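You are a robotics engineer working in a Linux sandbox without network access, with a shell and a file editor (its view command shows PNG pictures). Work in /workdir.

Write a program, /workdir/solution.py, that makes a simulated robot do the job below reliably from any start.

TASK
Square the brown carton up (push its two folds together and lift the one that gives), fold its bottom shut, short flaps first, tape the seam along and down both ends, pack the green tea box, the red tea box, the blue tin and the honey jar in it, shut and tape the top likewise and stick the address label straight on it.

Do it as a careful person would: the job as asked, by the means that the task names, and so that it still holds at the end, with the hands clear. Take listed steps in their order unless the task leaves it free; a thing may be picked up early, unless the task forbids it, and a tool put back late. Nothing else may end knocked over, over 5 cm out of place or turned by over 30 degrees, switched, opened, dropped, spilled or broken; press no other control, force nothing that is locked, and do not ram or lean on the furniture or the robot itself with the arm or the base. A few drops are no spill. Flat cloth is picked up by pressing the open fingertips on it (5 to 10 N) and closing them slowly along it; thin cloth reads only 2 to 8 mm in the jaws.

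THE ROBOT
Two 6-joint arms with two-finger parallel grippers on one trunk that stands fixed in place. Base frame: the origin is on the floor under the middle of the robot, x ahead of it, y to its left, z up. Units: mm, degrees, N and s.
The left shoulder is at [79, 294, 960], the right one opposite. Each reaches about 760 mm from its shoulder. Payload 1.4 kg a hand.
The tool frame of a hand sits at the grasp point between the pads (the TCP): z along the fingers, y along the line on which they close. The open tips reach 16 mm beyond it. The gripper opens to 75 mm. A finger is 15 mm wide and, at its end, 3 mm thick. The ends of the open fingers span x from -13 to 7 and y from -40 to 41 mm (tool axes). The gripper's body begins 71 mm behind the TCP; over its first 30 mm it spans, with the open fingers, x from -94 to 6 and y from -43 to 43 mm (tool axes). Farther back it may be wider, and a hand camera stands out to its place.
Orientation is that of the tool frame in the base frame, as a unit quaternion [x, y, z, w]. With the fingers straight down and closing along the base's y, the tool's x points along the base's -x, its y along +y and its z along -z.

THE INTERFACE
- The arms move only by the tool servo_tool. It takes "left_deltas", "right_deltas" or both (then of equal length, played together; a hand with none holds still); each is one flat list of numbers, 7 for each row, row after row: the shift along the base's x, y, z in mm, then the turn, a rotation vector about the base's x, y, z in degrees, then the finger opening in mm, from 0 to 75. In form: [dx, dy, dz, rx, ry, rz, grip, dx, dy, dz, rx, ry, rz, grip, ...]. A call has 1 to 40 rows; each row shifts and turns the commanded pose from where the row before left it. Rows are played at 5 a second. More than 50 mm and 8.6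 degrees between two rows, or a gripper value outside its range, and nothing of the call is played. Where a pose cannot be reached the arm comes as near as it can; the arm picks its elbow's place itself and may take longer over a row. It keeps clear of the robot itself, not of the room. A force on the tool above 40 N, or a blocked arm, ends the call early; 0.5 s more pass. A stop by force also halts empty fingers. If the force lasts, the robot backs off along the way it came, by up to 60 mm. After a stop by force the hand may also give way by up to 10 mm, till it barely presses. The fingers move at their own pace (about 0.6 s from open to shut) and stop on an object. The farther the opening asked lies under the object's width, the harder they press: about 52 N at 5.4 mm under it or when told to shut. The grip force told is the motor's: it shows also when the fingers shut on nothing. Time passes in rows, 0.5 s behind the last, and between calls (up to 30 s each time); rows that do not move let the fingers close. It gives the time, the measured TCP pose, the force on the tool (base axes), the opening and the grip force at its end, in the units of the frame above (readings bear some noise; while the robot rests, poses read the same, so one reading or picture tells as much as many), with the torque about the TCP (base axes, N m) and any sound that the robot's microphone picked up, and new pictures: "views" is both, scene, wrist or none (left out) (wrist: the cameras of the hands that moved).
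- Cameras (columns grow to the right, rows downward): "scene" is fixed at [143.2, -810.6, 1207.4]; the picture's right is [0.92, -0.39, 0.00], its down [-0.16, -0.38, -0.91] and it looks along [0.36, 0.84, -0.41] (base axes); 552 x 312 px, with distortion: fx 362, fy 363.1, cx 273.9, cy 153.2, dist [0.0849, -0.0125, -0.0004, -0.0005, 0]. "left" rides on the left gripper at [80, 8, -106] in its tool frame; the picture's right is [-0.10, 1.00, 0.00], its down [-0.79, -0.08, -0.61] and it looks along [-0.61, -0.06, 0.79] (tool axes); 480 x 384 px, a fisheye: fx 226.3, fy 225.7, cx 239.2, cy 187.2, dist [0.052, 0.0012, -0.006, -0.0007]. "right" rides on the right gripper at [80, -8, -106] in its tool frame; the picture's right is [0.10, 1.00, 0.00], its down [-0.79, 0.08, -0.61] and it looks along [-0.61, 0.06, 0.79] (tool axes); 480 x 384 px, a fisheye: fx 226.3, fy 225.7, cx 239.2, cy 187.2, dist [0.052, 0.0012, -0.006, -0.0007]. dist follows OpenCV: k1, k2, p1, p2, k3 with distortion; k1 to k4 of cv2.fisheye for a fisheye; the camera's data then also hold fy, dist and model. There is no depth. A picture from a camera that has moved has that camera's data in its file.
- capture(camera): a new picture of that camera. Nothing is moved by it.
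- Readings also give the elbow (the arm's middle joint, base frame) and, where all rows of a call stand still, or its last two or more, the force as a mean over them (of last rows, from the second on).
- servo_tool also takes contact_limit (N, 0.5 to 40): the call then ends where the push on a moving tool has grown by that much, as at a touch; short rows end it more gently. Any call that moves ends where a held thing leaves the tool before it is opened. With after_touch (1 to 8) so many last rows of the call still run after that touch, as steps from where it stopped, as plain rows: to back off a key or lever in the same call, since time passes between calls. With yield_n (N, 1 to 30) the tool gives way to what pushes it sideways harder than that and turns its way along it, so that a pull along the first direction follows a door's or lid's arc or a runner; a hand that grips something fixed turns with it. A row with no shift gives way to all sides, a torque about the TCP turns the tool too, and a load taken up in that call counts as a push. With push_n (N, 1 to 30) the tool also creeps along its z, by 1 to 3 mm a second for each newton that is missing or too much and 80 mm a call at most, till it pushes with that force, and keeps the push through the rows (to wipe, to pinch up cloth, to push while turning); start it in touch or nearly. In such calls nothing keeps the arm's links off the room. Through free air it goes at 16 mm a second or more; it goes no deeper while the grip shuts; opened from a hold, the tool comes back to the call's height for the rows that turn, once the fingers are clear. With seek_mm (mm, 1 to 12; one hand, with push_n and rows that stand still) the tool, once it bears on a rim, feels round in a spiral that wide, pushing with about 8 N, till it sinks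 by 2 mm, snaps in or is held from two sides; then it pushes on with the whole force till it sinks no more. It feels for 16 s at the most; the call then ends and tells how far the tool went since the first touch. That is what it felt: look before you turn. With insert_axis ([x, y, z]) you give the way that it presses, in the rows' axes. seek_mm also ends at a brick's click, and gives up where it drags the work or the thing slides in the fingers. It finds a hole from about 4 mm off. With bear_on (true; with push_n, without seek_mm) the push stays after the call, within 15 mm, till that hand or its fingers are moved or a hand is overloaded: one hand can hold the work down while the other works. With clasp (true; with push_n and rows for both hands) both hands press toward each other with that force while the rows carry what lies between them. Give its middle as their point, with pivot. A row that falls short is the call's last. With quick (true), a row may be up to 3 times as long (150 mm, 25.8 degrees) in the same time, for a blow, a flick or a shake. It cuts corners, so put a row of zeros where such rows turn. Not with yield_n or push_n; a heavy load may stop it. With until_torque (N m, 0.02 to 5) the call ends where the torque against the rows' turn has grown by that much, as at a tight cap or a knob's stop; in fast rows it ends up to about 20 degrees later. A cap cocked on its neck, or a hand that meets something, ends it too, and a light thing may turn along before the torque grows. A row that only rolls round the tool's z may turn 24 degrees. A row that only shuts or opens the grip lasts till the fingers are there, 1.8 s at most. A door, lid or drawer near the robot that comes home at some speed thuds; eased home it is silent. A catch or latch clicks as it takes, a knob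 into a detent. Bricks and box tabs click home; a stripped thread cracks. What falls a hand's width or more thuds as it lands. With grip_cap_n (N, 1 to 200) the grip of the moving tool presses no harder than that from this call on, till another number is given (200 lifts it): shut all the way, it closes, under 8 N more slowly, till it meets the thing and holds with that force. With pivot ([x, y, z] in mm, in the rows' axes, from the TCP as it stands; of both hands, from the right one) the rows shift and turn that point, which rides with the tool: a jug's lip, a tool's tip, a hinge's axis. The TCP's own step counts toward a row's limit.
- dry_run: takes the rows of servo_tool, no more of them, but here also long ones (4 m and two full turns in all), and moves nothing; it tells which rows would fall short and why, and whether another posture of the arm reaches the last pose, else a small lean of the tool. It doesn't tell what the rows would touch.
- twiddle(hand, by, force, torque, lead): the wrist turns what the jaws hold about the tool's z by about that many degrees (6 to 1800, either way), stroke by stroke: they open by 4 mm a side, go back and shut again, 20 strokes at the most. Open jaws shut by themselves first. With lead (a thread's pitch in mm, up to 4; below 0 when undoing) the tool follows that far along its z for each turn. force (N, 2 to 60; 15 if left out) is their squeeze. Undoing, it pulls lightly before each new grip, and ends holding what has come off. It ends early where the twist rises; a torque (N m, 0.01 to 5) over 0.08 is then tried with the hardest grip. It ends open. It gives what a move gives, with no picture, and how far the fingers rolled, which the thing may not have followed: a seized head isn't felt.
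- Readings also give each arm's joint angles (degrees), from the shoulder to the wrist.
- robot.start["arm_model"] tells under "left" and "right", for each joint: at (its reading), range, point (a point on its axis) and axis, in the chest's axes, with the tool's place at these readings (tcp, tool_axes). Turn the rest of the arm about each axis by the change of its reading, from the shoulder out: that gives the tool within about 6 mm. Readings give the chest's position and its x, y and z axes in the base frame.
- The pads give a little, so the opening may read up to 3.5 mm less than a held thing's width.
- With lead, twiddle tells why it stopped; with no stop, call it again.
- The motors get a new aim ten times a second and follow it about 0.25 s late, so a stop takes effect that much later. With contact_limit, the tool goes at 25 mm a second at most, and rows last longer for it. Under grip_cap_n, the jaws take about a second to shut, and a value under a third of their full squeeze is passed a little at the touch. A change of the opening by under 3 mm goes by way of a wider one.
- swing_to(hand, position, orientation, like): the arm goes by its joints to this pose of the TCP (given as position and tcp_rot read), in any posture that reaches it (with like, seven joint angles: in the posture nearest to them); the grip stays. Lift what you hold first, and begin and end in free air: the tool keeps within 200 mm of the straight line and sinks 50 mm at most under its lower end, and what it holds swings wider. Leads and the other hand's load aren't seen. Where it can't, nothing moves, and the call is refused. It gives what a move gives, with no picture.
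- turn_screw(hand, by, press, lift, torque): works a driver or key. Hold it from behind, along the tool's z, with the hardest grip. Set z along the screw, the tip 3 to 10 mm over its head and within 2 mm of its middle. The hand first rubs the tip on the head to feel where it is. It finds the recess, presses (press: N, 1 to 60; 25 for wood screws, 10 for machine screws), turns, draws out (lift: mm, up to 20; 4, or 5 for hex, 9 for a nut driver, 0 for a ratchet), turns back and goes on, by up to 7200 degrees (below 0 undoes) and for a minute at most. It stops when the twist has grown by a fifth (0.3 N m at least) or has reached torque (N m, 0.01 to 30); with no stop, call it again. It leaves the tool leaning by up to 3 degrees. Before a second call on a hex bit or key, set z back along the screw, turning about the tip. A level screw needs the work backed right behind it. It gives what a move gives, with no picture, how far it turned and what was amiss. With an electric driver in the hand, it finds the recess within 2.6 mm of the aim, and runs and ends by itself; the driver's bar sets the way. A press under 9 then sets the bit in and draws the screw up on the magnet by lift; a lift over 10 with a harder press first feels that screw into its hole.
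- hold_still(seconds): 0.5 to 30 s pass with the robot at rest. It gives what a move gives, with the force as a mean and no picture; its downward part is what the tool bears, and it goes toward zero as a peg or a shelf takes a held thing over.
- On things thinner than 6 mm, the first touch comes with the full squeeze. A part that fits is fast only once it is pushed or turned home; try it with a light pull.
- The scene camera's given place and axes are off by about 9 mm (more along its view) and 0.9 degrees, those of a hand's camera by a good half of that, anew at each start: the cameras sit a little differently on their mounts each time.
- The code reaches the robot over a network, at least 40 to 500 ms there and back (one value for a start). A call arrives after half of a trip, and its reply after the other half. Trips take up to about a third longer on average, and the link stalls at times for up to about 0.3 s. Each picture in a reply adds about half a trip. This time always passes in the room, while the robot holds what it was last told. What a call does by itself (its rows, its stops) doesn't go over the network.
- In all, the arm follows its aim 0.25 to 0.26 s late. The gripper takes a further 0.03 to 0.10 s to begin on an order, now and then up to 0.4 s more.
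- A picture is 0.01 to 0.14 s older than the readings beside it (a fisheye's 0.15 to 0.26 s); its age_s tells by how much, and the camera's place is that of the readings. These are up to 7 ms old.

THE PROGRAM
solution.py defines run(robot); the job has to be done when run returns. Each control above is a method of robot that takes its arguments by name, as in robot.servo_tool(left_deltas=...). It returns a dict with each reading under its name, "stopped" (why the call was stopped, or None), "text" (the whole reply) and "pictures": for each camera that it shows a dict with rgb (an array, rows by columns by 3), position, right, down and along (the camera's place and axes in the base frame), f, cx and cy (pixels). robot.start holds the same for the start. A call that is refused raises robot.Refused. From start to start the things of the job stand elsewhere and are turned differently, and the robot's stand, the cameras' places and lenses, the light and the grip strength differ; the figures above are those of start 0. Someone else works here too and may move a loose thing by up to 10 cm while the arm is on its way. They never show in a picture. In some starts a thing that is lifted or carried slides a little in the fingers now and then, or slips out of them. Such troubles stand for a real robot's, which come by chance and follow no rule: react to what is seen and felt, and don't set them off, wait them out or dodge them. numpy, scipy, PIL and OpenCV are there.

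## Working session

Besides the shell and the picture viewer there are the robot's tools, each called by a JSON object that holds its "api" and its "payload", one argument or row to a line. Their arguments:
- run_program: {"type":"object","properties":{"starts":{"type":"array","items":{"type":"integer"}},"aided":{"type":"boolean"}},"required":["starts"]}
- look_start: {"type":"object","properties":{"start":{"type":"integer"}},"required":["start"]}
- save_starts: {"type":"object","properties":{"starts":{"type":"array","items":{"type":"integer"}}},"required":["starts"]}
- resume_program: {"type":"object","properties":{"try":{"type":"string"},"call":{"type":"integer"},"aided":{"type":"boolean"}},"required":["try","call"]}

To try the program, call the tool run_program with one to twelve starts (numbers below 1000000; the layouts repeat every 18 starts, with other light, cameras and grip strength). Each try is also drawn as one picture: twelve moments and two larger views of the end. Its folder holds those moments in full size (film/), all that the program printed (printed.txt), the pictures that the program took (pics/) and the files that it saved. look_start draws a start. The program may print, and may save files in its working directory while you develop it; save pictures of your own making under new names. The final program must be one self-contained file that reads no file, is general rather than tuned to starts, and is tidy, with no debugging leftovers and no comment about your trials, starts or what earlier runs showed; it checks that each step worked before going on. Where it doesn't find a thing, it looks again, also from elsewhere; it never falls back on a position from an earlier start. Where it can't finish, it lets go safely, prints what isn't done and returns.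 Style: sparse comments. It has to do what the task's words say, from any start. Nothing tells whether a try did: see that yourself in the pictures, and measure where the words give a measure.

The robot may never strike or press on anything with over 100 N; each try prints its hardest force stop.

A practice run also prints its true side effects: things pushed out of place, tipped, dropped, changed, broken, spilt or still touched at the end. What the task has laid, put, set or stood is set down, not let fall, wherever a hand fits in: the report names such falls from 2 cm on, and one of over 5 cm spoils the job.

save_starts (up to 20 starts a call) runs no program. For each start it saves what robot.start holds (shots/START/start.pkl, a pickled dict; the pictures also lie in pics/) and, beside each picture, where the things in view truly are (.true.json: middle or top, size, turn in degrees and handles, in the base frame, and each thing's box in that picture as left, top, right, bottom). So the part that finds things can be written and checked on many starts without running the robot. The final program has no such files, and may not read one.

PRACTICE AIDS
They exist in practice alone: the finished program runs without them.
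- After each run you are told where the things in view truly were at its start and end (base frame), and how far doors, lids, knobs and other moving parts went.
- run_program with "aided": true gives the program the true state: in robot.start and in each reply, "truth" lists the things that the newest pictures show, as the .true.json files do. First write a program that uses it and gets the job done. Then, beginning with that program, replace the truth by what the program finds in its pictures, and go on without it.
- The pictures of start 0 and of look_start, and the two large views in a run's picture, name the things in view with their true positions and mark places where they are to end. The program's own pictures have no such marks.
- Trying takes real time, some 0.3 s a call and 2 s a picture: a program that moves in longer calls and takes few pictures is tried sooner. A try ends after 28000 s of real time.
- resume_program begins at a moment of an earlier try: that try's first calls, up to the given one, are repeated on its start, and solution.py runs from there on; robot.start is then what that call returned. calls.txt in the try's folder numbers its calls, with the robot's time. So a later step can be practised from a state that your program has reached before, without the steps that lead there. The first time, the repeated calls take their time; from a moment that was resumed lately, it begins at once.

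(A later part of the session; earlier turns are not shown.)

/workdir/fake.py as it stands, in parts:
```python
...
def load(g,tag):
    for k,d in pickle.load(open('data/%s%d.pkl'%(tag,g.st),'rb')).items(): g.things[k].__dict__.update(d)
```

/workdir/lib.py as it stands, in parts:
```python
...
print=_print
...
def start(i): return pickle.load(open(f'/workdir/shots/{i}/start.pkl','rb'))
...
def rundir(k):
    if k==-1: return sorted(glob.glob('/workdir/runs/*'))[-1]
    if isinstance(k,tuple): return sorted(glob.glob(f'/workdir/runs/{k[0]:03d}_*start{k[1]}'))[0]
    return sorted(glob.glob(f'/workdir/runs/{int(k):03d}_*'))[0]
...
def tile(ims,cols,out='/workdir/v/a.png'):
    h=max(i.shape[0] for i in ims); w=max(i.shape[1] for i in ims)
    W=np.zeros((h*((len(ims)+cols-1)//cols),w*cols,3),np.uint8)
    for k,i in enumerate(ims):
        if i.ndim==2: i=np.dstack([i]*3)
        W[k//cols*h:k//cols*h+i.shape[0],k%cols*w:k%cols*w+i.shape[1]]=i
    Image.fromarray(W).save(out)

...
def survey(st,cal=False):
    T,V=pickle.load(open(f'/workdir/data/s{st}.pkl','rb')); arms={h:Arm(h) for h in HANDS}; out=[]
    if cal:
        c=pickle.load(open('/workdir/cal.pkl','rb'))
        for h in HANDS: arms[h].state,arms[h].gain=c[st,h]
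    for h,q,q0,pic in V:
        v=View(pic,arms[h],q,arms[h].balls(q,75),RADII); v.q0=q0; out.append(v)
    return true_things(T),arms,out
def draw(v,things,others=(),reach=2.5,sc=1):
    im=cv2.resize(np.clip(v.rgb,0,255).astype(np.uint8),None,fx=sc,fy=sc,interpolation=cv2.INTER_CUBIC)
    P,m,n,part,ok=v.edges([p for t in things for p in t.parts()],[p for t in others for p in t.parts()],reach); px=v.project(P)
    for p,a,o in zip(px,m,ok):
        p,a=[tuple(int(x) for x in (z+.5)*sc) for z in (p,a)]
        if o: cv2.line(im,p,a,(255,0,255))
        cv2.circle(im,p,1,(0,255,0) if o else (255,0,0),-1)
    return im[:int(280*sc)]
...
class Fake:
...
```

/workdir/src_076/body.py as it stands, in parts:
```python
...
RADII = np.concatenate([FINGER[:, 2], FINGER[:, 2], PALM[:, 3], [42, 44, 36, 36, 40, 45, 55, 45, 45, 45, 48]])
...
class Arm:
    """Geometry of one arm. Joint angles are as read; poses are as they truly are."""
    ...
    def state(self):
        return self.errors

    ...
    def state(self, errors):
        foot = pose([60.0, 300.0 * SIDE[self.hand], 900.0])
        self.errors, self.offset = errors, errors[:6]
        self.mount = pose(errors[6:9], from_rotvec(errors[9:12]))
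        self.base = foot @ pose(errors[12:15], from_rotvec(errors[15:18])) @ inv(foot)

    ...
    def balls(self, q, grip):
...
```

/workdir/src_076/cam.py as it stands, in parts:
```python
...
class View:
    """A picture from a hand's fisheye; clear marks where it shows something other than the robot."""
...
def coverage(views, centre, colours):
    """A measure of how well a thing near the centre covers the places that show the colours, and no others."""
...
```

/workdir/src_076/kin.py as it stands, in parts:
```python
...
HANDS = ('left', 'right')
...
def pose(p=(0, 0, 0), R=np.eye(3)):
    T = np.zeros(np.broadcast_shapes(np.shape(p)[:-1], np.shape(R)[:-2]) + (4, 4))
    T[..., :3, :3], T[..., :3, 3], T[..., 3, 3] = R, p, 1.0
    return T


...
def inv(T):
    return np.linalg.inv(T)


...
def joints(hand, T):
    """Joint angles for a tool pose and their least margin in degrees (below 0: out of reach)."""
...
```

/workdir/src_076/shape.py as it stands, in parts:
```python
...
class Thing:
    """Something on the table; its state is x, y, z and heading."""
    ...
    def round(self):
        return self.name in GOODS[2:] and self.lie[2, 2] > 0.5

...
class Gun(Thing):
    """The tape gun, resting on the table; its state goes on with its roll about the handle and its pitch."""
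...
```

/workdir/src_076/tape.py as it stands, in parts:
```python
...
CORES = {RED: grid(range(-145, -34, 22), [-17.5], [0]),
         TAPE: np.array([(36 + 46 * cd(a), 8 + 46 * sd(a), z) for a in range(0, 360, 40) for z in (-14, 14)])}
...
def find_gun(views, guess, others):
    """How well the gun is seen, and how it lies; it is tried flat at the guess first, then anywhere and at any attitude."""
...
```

View /workdir/runs/076_start220/film.png

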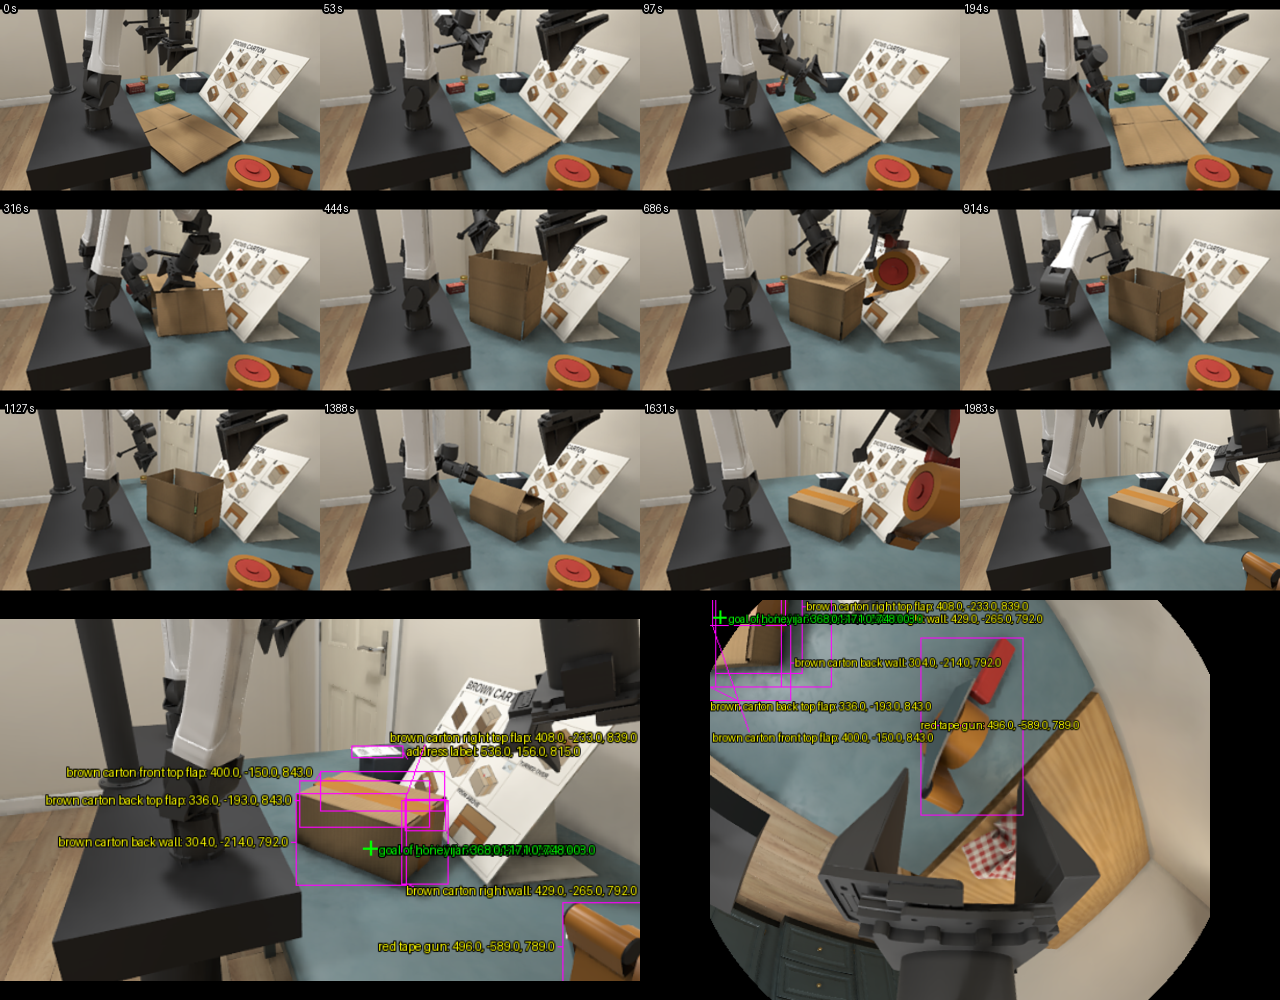

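```bash
cd /workdir && cat > t.py <<'E'
from lib import *
d=rundir((76,220))
tile([np.array(Image.open(f'{d}/pics/{n}_right.png').convert('RGB').resize((320,256)))[:200] for n in (772,774,776,778,780,782,784,786)],4)
E
python3 t.py; cat src/cam.py; grep -n "class Gun" -A48 src/shape.py
```

```text
CARD_RGB = np.array([160.0, 127.0, 89.0])
FINGER_RGB = np.array([1.083, 1.0, 0.9])
COLOURS = {  # hue, its half range, least and most saturation, least and most brightness
    TEAL: (180, 60, 0.025, 0.3, 45, 210),
    CARD: (-57, 13, 0.27, 0.56, 28, 300),
    GREEN: (-135, 27, 0.13, 2.0, 20, 300),
    RED: (-8, 22, 0.22, 2.0, 30, 300),
    GOLD: (-84, 19, 0.2, 2.0, 85, 300),
    VIVID: (0, 999, 0.21, 9.0, 1, 300),
    WHITE: (0, 999, -1.0, 0.17, 165, 300),
    DARK: (0, 999, -1.0, 0.12, 1, 88),
    TAPE: (-63, 14, 0.55, 2.0, 35, 300),
}


def likeness(rgb, colour):
    hue, half, pale, deep, dim, bright = COLOURS[colour]
    r, g, b = np.moveaxis(np.log(rgb + 10.0), -1, 0)
    tint, depth, light = heading([r - g, b - g]), np.hypot(r - g, b - g), np.log(rgb.max(-1) + 1.0)
    inside = np.min([(half - np.abs(wrap(tint - hue))) / 8.0, (depth - pale) / 0.05, (deep - depth) / 0.05,
                     (light - np.log(dim)) / 0.25, (np.log(bright) - light) / 0.25], 0)
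    glare = 0.6 * (rgb.min(-1) > 190) * (colour in (GREEN, RED, GOLD, VIVID))
    return np.maximum(np.clip(0.5 + inside, 0, 1), glare).astype(np.float32)


def sample(image, px):
    flat = px.reshape(-1, px.shape[-2], 2).astype(np.float32)
    found = [cv2.remap(image, flat[k:k + 30000], None, cv2.INTER_LINEAR) for k in range(0, len(flat), 30000)]
    return np.concatenate(found).reshape(px.shape[:-1] + image.shape[2:])


class View:
    """A picture from a hand's fisheye; clear marks where it shows something other than the robot."""

    def __init__(self, pic, arm, q, balls, radii):
        self.arm, self.q = arm, q
        self.raw = cv2.GaussianBlur(np.asarray(pic['rgb'], np.float32), (0, 0), 0.6)
        self.f = np.array([pic['f'], pic['fy']], float)
        self.c = np.array([pic['cx'], pic['cy']], float)
        self.k = np.r_[pic['dist'][::-1], 1.0]
        R = Rot.from_matrix(np.column_stack([pic['right'], pic['down'], pic['along']])).as_matrix()
        self.lens = inv(chain(arm.hand, q)[0]) @ pose(pic['position'], R)
        self.T = self.place()
        rows, columns = self.raw.shape[:2]
        px = np.stack(np.meshgrid(np.arange(1.5, columns, 4), np.arange(1.5, rows, 4)), -1)
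        way = balls - self.T[:3, 3]
        far = np.linalg.norm(way, axis=1)
        seen = far > radii + 45.0
        hidden = (self.rays(px) @ way[seen].T > np.sqrt(far[seen] ** 2 - (radii[seen] + 7.0) ** 2)).any(-1)
        clear = ~hidden & (np.linalg.norm(px - self.c, axis=-1) < 1.08 * self.f[0]) & (px[..., 1] < 0.72 * rows)
        clear = cv2.erode(clear.astype(np.float32), None, borderValue=0)
        self.clear = cv2.resize(clear, (columns, rows), interpolation=cv2.INTER_NEAREST)

    def place(self):
        return self.arm.tool(self.q) @ self.lens @ self.arm.mount

    @property
    def rgb(self):
        return self.raw * self.arm.gain

    def project(self, P):
        p = at(inv(self.T), P)
        r = np.hypot(p[..., 0], p[..., 1]) + 1e-9
        a = np.minimum(np.arctan2(r, p[..., 2]), 1.6)
        return p[..., :2] * (a * np.polyval(self.k, a * a) / r)[..., None] * self.f + self.c

    def colours(self, P):
        """Those of the points that are in clear sight."""
        px = self.project(P)
        return sample(self.rgb, px)[sample(self.clear, px) > 0.9] + 1.0

    def rays(self, px):
        d = (px - self.c) / self.f
        a = bent = np.linalg.norm(d, axis=-1, keepdims=True) + 1e-9
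        for _ in range(6):
            a = bent / np.polyval(self.k, a * a)
        return np.concatenate([d / bent * np.sin(a), np.cos(a)], -1) @ self.T[:3, :3].T

    def rims(self, parts, others, inset):
        """Unhidden points on the rims of the faces turned to the camera, with the directions out of and along
        the rim, their parts and colours, and whether the same colour lies behind them."""
        eye, found = self.T[:3, 3], [np.zeros((0, 11))]
        for k, (T, prism) in enumerate(parts):
            facing = unit(at(inv(T), eye) - prism.corners.mean(0))[2]
            if prism.colour is not None and abs(facing) > 0.2:
                P = at(T, prism.rim + Z * (prism.high if facing > 0 else prism.low))
                out = prism.out @ T[:3, :3].T
                found.append(np.column_stack([P, out, np.cross(T[:3, 2], out), np.full((len(P), 2), (k, prism.colour))]))
        P, out, along, tags = np.split(np.vstack(found), [3, 6, 9], 1)
        part, colour = tags.T.astype(int)
        rays = P + np.array([0.0, -inset, inset])[:, None, None] * out - eye
        far = np.linalg.norm(rays, axis=-1)
        depth = np.array([prism.cast(at(inv(T), eye), rays / far[..., None] @ T[:3, :3]) for T, prism in [*parts, *others]])
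        met = np.array([prism.colour for _, prism in [*parts, *others]])[depth.argmin(0)]
        behind, own = depth.min(0) - far, depth.argmin(0) == part
        alike = np.isfinite(behind[2]) & (met[2] == colour) & ~own[2]
        keep = (behind[0] > -1.5) & own[1] & (behind[2] > np.where(alike, 8.0, -12.0))
        return [a[keep] for a in (P, out, along, part, colour, alike)]

    def edges(self, parts, others, reach):
        """For rim points of the parts, the edge that the picture shows within reach pixels."""
        rims = self.rims(parts, others, 3.0)
        shown = sample(self.clear, self.project(rims[0])) > 0.9 if len(rims[0]) else []
        P, out, along, part, colour, alike = [a[shown] for a in rims]
        px = self.project(P)
        normal = (self.project(P + along) - px)[:, ::-1] * [1, -1]
        normal *= np.sign(((self.project(P + out) - px) * normal).sum(1))[:, None] / (np.hypot(*normal.T)[:, None] + 1e-9)
        if not len(P):
            return P, px, normal, part, np.zeros(0, bool)
        s = np.arange(-reach - 4.0, reach + 4.1, 0.5)
        rgb = sample(self.rgb, px[:, None] + s[:, None] * normal[:, None])
        slope = gaussian_filter1d(rgb, 1.6, axis=1, order=1)
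        slope = np.linalg.norm(slope - 0.6 * slope.mean(-1, keepdims=True), axis=-1)
        like = np.zeros(slope.shape)
        for c in np.unique(colour):
            like[colour == c] = gaussian_filter1d(likeness(rgb[colour == c], c), 2.0, axis=1)
        score = np.sqrt(slope) * np.roll(like, 5, 1) * (1.0 - np.where(alike, 0.2, 0.8)[:, None] * np.roll(like, -6, 1))
        score *= (slope >= np.roll(slope, 1, 1)) & (slope > np.roll(slope, -1, 1)) & (np.abs(s) <= reach)
        i, k = np.arange(len(P)), (score * (1.0 - 0.5 * (s / reach) ** 2)).argmax(1).clip(1, len(s) - 2)
        a, b, c = slope[i, k - 1], slope[i, k], slope[i, k + 1]
        off = s[k] + 0.25 * np.clip((a - c) / (a - 2 * b + c - 1e-6), -1, 1)
        return P, px + off[:, None] * normal, normal, part, (score[i, k] > 0.6) & (b > 1.8)


def motions(frames, count, step=0.05):
    """How frames move in the base frame with each of count numbers."""
    back = inv(frames(np.zeros(count)))
    return np.array([(frames(step * e) @ back - np.eye(4))[..., :3, :] / step for e in np.eye(count)])


def fit(views, things, spreads, others=(), reaches=(12, 7, 4, 2.5), arms=()):
    """Lays the things' edges on those in the pictures, trimming the named arms too.

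    Returns for each thing the share and the number of its rim points in sight that then lie on an edge.
    """
    owners = [*things, *arms]
    spreads = [np.array(s, float) for s in spreads] + [DOUBT] * len(arms)
    free = [np.flatnonzero(s) for s in spreads]
    ends = np.cumsum([0] + [len(f) for f in free])
    means = [t.state.copy() for t in things] + [USUAL] * len(arms)
    x = np.concatenate([((o.state - m)[f] / s[f]) for o, m, s, f in zip(owners, means, spreads, free)])
    hiding = [part for thing in others for part in thing.parts()]

    def nudged(n, d=0.0):
        state = means[n].copy()
        state[free[n]] += (x[ends[n]:ends[n + 1]] + d) * spreads[n][free[n]]
        owners[n].state = state
        return owners[n]

    for reach in reaches:
        moves = [motions(lambda d: np.array([T for T, _ in nudged(n, d).parts()]), len(free[n]), 0.01) for n in range(len(things))]
        lists = [nudged(n).parts() for n in range(len(things))]
        first = np.cumsum([0] + [len(parts) for parts in lists])
        rows, misses, whose, good = [], [], [], []
        for view in views:
            P, found, normal, part, ok = view.edges(sum(lists, []), hiding, reach)
            px = view.project(P)
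            slope = ((view.project(P + np.eye(3)[:, None]) - px) * normal).sum(-1).T
            P = np.column_stack([P, np.ones(len(P))])
            J, owner = np.zeros((len(P), len(x))), np.searchsorted(first, part, 'right') - 1
            for n, move in enumerate(moves):
                m = owner == n
                J[m, ends[n]:ends[n + 1]] = np.einsum('pa,jpab,pb->pj', slope[m], move[:, part[m] - first[n]], P[m])
            if view.arm in arms:
                n = owners.index(view.arm)
                move = motions(lambda d: nudged(n, d) and view.place(), len(free[n]), 0.01)
                J[:, ends[n]:ends[n + 1]] = -np.einsum('pa,jab,pb->pj', slope, move, P)
                nudged(n)
            rows.append(J), misses.append(((px - found) * normal).sum(1)), whose.append(owner), good.append(ok)
        J, miss, whose, good = map(np.concatenate, (rows, misses, whose, good))
        step = np.zeros(len(x))
        for scale in np.geomspace(reach, 0.25 * reach, 6):
            weight = good / (1.0 + ((miss + J @ step) / scale) ** 2) / (1.0 + 0.25 * reach) ** 2
            step = -np.linalg.solve((J.T * weight) @ J + np.eye(len(x)), (J.T * weight) @ miss + x)
        x += step
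        for n in range(len(owners)):
            nudged(n)
        for view in views:
            view.T = view.place()
    close = good & (np.abs(miss + J @ step) < 1.6)
    return [(close[whose == n].sum() / ((whose == n).sum() + 3.0), close[whose == n].sum()) for n in range(len(things))]


def read_flaps(views, carton):
    """Resets the flaps whose fluted edges show elsewhere than thought, and tells whether there were any."""
    angles, before = np.arange(-20.0, 80.0, 0.75), carton.state.copy()
    for k in range(4):
        xs = np.arange(-1.0, 1.0, 0.01) * ((WIDTH, LENGTH)[k % 2] / 2 - 6)
        P, ripple = np.array([at(carton.T @ carton.hinge(k, a), grid(xs, [0], [FLAP])) for a in angles]), 0.0
        for view in views:
            px = view.project(P)
            grey = np.log(sample(view.raw, px).sum(-1) + 30.0)
            wave = np.clip(grey - gaussian_filter1d(grey, 4.0), -0.1, 0.1) * sample(view.clear, px) * np.exp(2j * np.pi * xs / FLUTE)
            ripple += gaussian_filter1d(np.abs(gaussian_filter1d(wave, 20 / (xs[1] - xs[0]), mode='constant')).mean(1), 1.5)
        if ripple.max() > max(0.025, 1.5 * ripple[np.abs(angles - np.clip(before[5 + k], -20, 80)) < 5.0].max()):
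            carton.state[5 + k] = angles[ripple.argmax()]
    return np.any(carton.state != before)


def search(views, thing, xs, ys, turns, inset, taken):
    """Shifts and turns the thing to where its colours best fill its outline, and tells how well they do."""
    shifts = grid(xs, ys, [0.0], turns)
    centre, parts = thing.state[:3], thing.parts()
    total, count = np.zeros(len(shifts)), np.zeros(len(shifts))
    for view in views:
        P, out, _, _, colour, alike = view.rims(parts, (), inset)
        P, out, colour = [a[~alike][::1 + (~alike).sum() // 50] for a in (P, out, colour)]
        for c in np.unique(colour):
            probes = np.vstack([P[colour == c] + s * inset * out[colour == c] for s in (-1, 1)]) - centre
            image = np.dstack([cv2.GaussianBlur(likeness(view.rgb, c), (0, 0), 1.5), view.clear])
            seen = np.concatenate([sample(image, view.project(probes @ turn(Z, -s[:, 3]) + (centre + s[:, :3])[:, None]))
                                   for s in np.array_split(shifts, 1 + len(shifts) // 4000)])
            inner, outer = np.split(seen, 2, 1)
            weight = inner[..., 1] * outer[..., 1] / len(P)
            total += (weight * inner[..., 0] * (1.0 - 0.8 * outer[..., 0])).sum(1)
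            count += weight.sum(1)
    score = total / (count + 0.25 + 0.05 * len(views))
    for spot in taken:
        score *= np.linalg.norm(centre[:2] + shifts[:, :2] - spot, axis=1) > 40.0
    thing.state = thing.state + np.pad(shifts[score.argmax()], (0, len(thing.state) - 4))
    return score.max()


def coverage(views, centre, colours):
    """A measure of how well a thing near the centre covers the places that show the colours, and no others."""
    layers = []
    for view in views:
        px = view.project(centre + grid(range(-200, 201, 9), range(-200, 201, 9), [0]) @ axes(centre - view.T[:3, 3], X).T)
        px = px[sample(view.clear, px) > 0.9]
        if len(px):
            layers.append((view.T[:3, 3], view.rays(px), [likeness(sample(view.rgb, px), c) for c in colours]))

    def measure(thing):
        both, either, parts = 0.0, 10.0, thing.parts()
        for eye, rays, like in layers:
            depth = np.array([prism.cast(at(inv(T), eye), rays @ T[:3, :3]) for T, prism in parts])
            met = np.array([[prism.colour == c for _, prism in parts] for c in colours])[:, depth.argmin(0)] & np.isfinite(depth.min(0))
            both, either = both + np.minimum(met, like).sum(1), either + np.maximum(met, like).sum(1)
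        return np.prod(both / either) ** (1 / len(colours))

    return measure


def carve(views, centre, cores, attitudes):
    """For each attitude, the spot above the table where the cores (points by colour) best show their colours, and how well."""
    count, size = np.array([125, 125, 56]), 8.0
    cells = grid(*map(range, count))
    P = np.r_[centre[:2], TABLE] + size * (cells - [62, 62, 18])
    like, seen = 0.0, 0.5
    for view in views:
        image = np.dstack([*[likeness(view.rgb, c) * view.clear for c in cores], view.clear])
        shown = sample(image, view.project(P.reshape(count[0], -1, 3))).reshape(len(P), -1).T
        like, seen = like + shown[:-1], seen + shown[-1]
    like, stride = like / seen * (P[:, 2] > TABLE), np.array([count[1] * count[2], count[2], 1])
    spots = np.argsort(like.sum(0) * (np.abs(cells - [62, 62, 25]) <= [42, 42, 5]).all(1))[-1500:]
    for R in attitudes:
        score = np.prod([layer[spots[:, None] + np.rint(core @ R.T / size).astype(int) @ stride].mean(1)
                         for layer, core in zip(like, cores.values())], 0)
        yield score.max(), P[spots[score.argmax()]]
102:class Gun(Thing):
103-    """The tape gun, resting on the table; its state goes on with its roll about the handle and its pitch."""
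104-
105-    def __init__(self, x, y, yaw, roll=0.0, pitch=0.0):
106-        super().__init__('tape gun', [x, y, TABLE, yaw, roll, pitch])
107-        self.state[2] += TABLE - min(at(T, prism.corners)[:, 2].min() for T, prism in self.parts())
108-
109-    @property
110-    def T(self):
111-        return super().T @ pose(AXIS * Z, turn(Y, self.state[5]) @ turn(X, self.state[4])) @ pose(-AXIS * Z)
112-
113-    @property
114-    def place(self):
115-        return self.state[[0, 1, 3]]
116-
117-    @property
118-    def tilt(self):
119-        return np.degrees(np.arccos(cd(self.state[4]) * cd(self.state[5])))
120-
121-    def way(self, place):
122-        return np.array([*place[:2] - self.state[:2], wrap(place[2] - self.state[3])])
123-
124-    def distance(self, place):
125-        """How far it is from lying face up at an x, y and heading."""
126-        return np.linalg.norm(self.way(place) * [1.0, 1.0, 1.5]) + 4.0 * self.tilt
127-
128-
129-LENGTH, WIDTH, HEIGHT, BOARD, FLAP, FLUTE = 220.0, 150.0, 101.5, 3.5, 75.8, 7.68
130-LID = HEIGHT / 2 + BOARD
131-RIGHT, BACK, LEFT, FRONT = range(4)
132-SKEW, NEAR, FAR = 4, slice(5, 9), slice(9, 13)
133-CREASES = [HEIGHT / 2 - BOARD, HEIGHT / 2] * 2
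134-WALLS = [slab((-n / 2 - 1, -c, -BOARD / 2), (n / 2 + 1, c, BOARD / 2), CARD) for n, c in zip([WIDTH, LENGTH] * 2, CREASES)]
135-FLAPS = [slab((2.8 - n / 2, 0, -BOARD / 2), (n / 2 - 2.8, FLAP, BOARD / 2), CARD) for n in [WIDTH, LENGTH] * 4]
136-
137-
138-class Carton(Thing):
139-    """T lies in the middle, with x along the length and z toward the end being worked on; roll turns it about x.
140-
141-    The state goes on with the angle between the walls and those of the four near and the four far flaps.
142-    """
143-
144-    def __init__(self, x, y, yaw):
145-        super().__init__('carton', [x, y, TABLE + 6.2, yaw, 2.1] + [0.0] * 8)
146-        self.roll = 90.0
147-
148-    @property
149-    def T(self):
150-        return super().T @ spun(X, self.roll)
```

View /workdir/v/a.png

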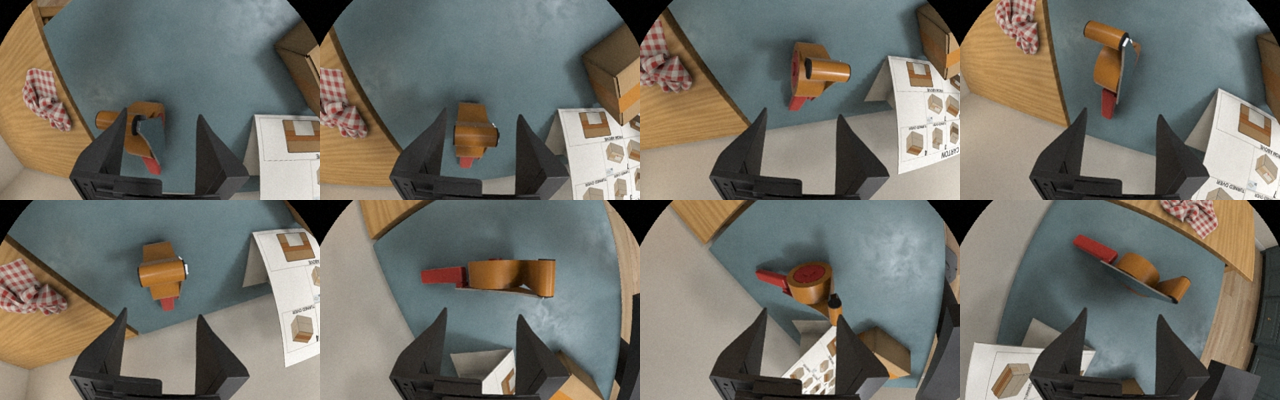

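```bash
cd /workdir && cat runs/076_start220/pics/782_right.json | cut -c1-600; echo; ls runs/076_start220/pics/*.png | sed 's/.*\///' | sort -n | head -34 | tr '\n' ' '; grep -n "def joints" -A22 src/kin.py; grep -n "'tape gun'" -A8 src/shape.py | head -24
```

```text
{"position": [451.9, -564.6, 1096.6], "right": [-0.9228, 0.3639, -0.1266], "down": [0.2978, 0.8822, 0.3647], "along": [0.2444, 0.2989, -0.9225], "f": 226.3, "cx": 239.2, "cy": 187.2, "fy": 225.7, "dist": [0.052, 0.0012, -0.006, -0.0007], "model": "fisheye", "age_s": 0.202}

000_left.png 000_right.png 000_scene.png 004_left.png 006_left.png 009_left.png 012_left.png 014_left.png 016_left.png 018_left.png 019_left.png 021_left.png 022_left.png 023_left.png 025_left.png 026_left.png 028_left.png 029_left.png 034_right.png 036_right.png 039_right.png 040_right.png 042_right.png 043_right.png 045_right.png 047_right.png 049_right.png 050_right.png 052_right.png 054_right.png 055_right.png 071_right.png 074_left.png 111_left.png 104:def joints(hand, T):
105-    """Joint angles for a tool pose and their least margin in degrees (below 0: out of reach)."""
106-    s = SIDE[hand]
107-    w = np.moveaxis(T[..., :3, :] @ [-44.0, 0.0, -166.2, 1.0] - [60.0, 300.0 * s, 960.0], -1, 0)
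108-    az = heading(w)
109-    M = turn(Z, -az) @ T[..., :3, :3]
110-    pitch = wrap(heading([M[..., 2, 2], M[..., 0, 2]]) - 135.0) + 135.0
111-    side = np.degrees(np.arcsin(np.clip(-M[..., 1, 2], -1, 1)))
112-    roll = heading([M[..., 1, 1], M[..., 1, 0]])
113-    r, h = np.hypot(w[0], w[1]) - 20.0 - 74.0 * sd(pitch), w[2] - 74.0 * cd(pitch)
114-    c = (r * r + h * h - 264.0 ** 2 - 252.2 ** 2) / (2 * 264.0 * 252.2)
115-    bend = np.degrees(np.arccos(np.clip(c, -1, 1)))
116-    q2, q3 = heading([h, r]) - heading([264.0 + 252.2 * cd(bend), 252.2 * sd(bend)]), bend + 13.76
117-    q = np.stack([-s * az, q2, q3, pitch - q2 - q3, 90.0 - s * side, -s * roll], -1)
118-    return q, np.minimum(q - LOW, HIGH - q).min(-1) - 100.0 * np.maximum(0.0, c - 1.0)
52:    'tape gun': [slab((-153, -27.5, 12), (-23, -7.5, 45), RED), drum((36, 8), 54, 5, 53, TAPE), drum((36, 8), 36.5, 4, 54, RED),
53-                 drum((141.5, -50.5), 12, 4, 54, DARK), Prism([(-38, -37), (143, -57), (148, -48), (65, 24), (-38, 19)], 0, 3, None)],
54-    'leaflet': [slab((-210, 0, -120), (210, 322, 0), WHITE)],
55-}
56-
57-
58-class Thing:
59-    """Something on the table; its state is x, y, z and heading."""
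60-
--
106:        super().__init__('tape gun', [x, y, TABLE, yaw, roll, pitch])
107-        self.state[2] += TABLE - min(at(T, prism.corners)[:, 2].min() for T, prism in self.parts())
108-
109-    @property
110-    def T(self):
111-        return super().T @ pose(AXIS * Z, turn(Y, self.state[5]) @ turn(X, self.state[4])) @ pose(-AXIS * Z)
112-
113-    @property
114-    def place(self):
```

{"api": "save_starts", "payload": {
  "starts": [219,220]
}}

```text
shots/219: start.pkl, pics/000_scene.true.json, pics/000_right.true.json, pics/000_left.true.json
shots/220: start.pkl, pics/000_scene.true.json, pics/000_right.true.json, pics/000_left.true.json
```

```bash
cd /workdir && cat > replay.py <<'E'
from lib import *
def pics(run,st):
    d=rundir((run,st)); S=start(st); arms={h:Arm(h) for h in HANDS}; out={}
    lens={h:View(S['pictures'][h],arms[h],np.delete(S[h+'_joint angles'],2),np.zeros((1,3)),np.ones(1)).lens for h in HANDS}
    names=sorted([p for p in glob.glob(d+'/pics/*.png') if 'scene' not in p],key=lambda p:int(p.split('/')[-1].split('_')[0]))
    def get(p):
        if not isinstance(p,str): p=[n for n in names if int(n.split('/')[-1].split('_')[0])==p][0]
        h=p[:-4].split('_')[-1]; c=json.load(open(p[:-3]+'json')); c['rgb']=np.array(Image.open(p).convert('RGB'))
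        T=pose(c['position'],Rot.from_matrix(np.column_stack([c['right'],c['down'],c['along']])).as_matrix())@inv(lens[h])
        q=joints(h,T)[0]; return View(c,arms[h],q,arms[h].balls(q,75),RADII)
    class R(Job):
        def view(s,h):
            p=[n for n in s.left if h in n.split('/')[-1]][0]; s.left.remove(p); return get(p)
        def park(s,*a): pass
        def travel(s,*a,**k): pass
        def look(s,h,*a): return s.view(h)
        def show(s,*a,**k): print(a[0])
    g=R(Fake(st)); g.arm=arms; g.left=list(names); f='data/cal%d.pkl'%st
    try:
        c,g.edge,th=pickle.load(open(f,'rb'))
        for h in HANDS: arms[h].state,arms[h].gain=c[h]
        g.things={n:Thing(n,s) for n,s in th.items() if n in('leaflet','label feeder')}
    except FileNotFoundError:
        g.survey(); pickle.dump(({h:(arms[h].state,arms[h].gain) for h in HANDS},g.edge,{n:t.state for n,t in g.things.items()}),open(f,'wb'))
        print({n:t.state[:4].round() for n,t in g.things.items()})
    return g,get
E
cat > t.py <<'E'
from replay import *
g,get=pics(76,220)
V=[get(n) for n in range(772,787,2)]
gun=Gun(400,-560,10); oth=[g.things['leaflet']]
for k in (2,4,6,8):
    s,gun=find_gun(V[:k],gun,oth); print(k,round(s,2),gun.state.round(),coverage(V[:k],gun.state[:3],CORES)(gun))
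tile([draw(v,[gun])[:280,60:420] for v in V],4)
E
python3 t.py
```

```text
{'carton': array([ 327., -209.,  746.,  -71.]), 'leaflet': array([ 540., -144.,  740.,  -98.]), 'tape gun': array([ 370., -518.,  740.,   13.]), 'label feeder': array([574., 161., 740., -96.]), 'green tea box': array([383.,  57., 740.,  13.]), 'red tea box': array([276., 207., 740.,   9.]), 'blue tin': array([409., 155., 740.,   0.]), 'honey jar': array([353., 330., 740.,   0.])}
2 0.29 [ 512. -569.  768.  164. -102.  -21.] 0.32443446
4 0.22 [ 514. -575.  758.  173.  144.  -10.] 0.31681496
6 0.28 [ 520. -571.  761.  162.  -90.  -21.] 0.5082048
8 0.38 [ 521. -569.  762.  163.  -90.  -21.] 0.57325315
```

View /workdir/v/a.png

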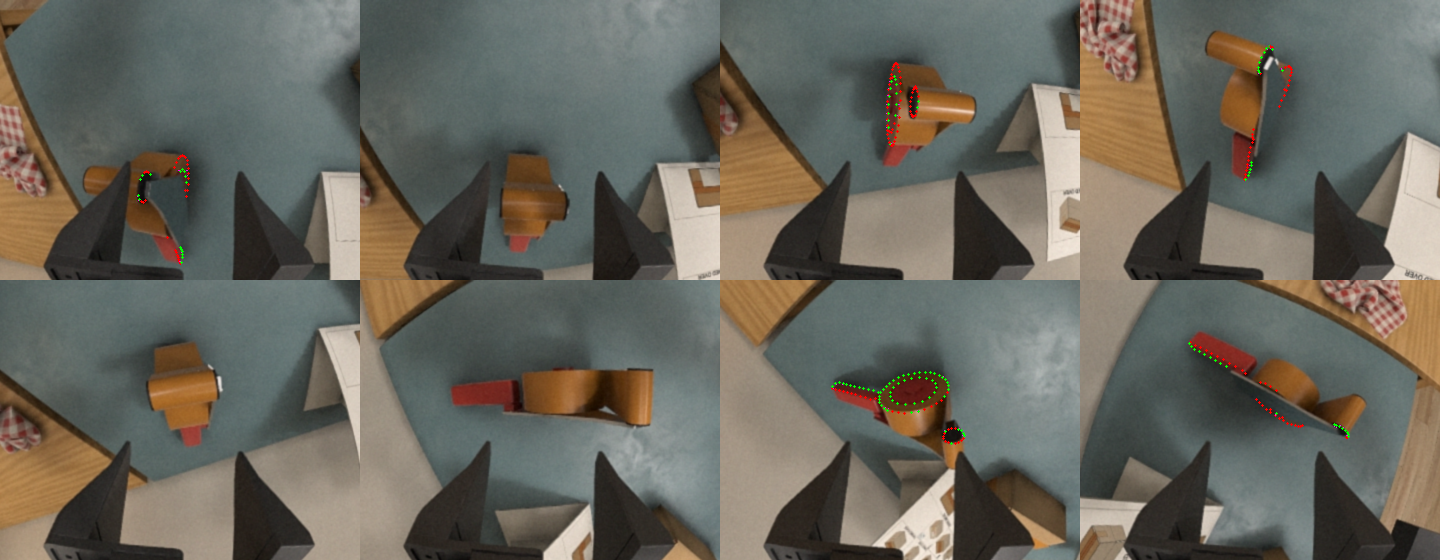

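```bash
cd /workdir && ls runs/076_start219/pics/*.png | sed 's/.*\///;s/.png//;s/_left/l/;s/_right/r/' | sort -n | sed -n 32,95p | tr '\n' ' '; echo; grep -E "hold|swing" runs/076_start219/calls.txt | awk '{printf "%s:%d:%s ",$1,$2,substr($4,1,1)}'; echo; sed -n '250,262p;370,382p' runs/076_start219/calls.txt | awk '{printf "%s:%s ",$1,$2}'; ls runs/076_start219/film
```

```text
071r 074l 124l 126r 142l 146r 164r 166l 185r 188l 232r 234l 273l 275r 277r 279r 292r 303r 316r 318l 321r 323r 325r 327r 329r 331r 334r 336r 344r 346l 349r 351r 353r 355r 357r 359r 371r 373r 386r 388r 404r 406r 421r 444r 446l 448r 450r 452r 454r 467r 469r 481r 483r 497r 509r 560l 562r 564r 566l 580r 582l 597l 599r 604r 
91:286:h 172:527:h 189:572:h 214:648:h 226:685:h 260:771:s 261:772:s 380:1171:s 381:1172:s 723:1978:h 740:2020:h 765:2090:h 776:2124:h 
250:750.8 251:752.2 252:753.2 253:754.2 254:755.8 255:756.9 256:758.6 257:761.4 258:768.9 259:769.9 260:771.1 261:772.1 262:773.3 370:1150.1 371:1151.8 372:1153.2 373:1154.2 374:1156.0 375:1156.9 376:1157.9 377:1159.8 378:1162.4 379:1170.7 380:1171.7 381:1172.7 382:1174.0 00_0s.png
01_54s.png
02_116s.png
03_206s.png
04_339s.png
05_551s.png
06_864s.png
07_1138s.png
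08_1398s.png
09_1654s.png
10_2038s.png
11_2486s.png
```

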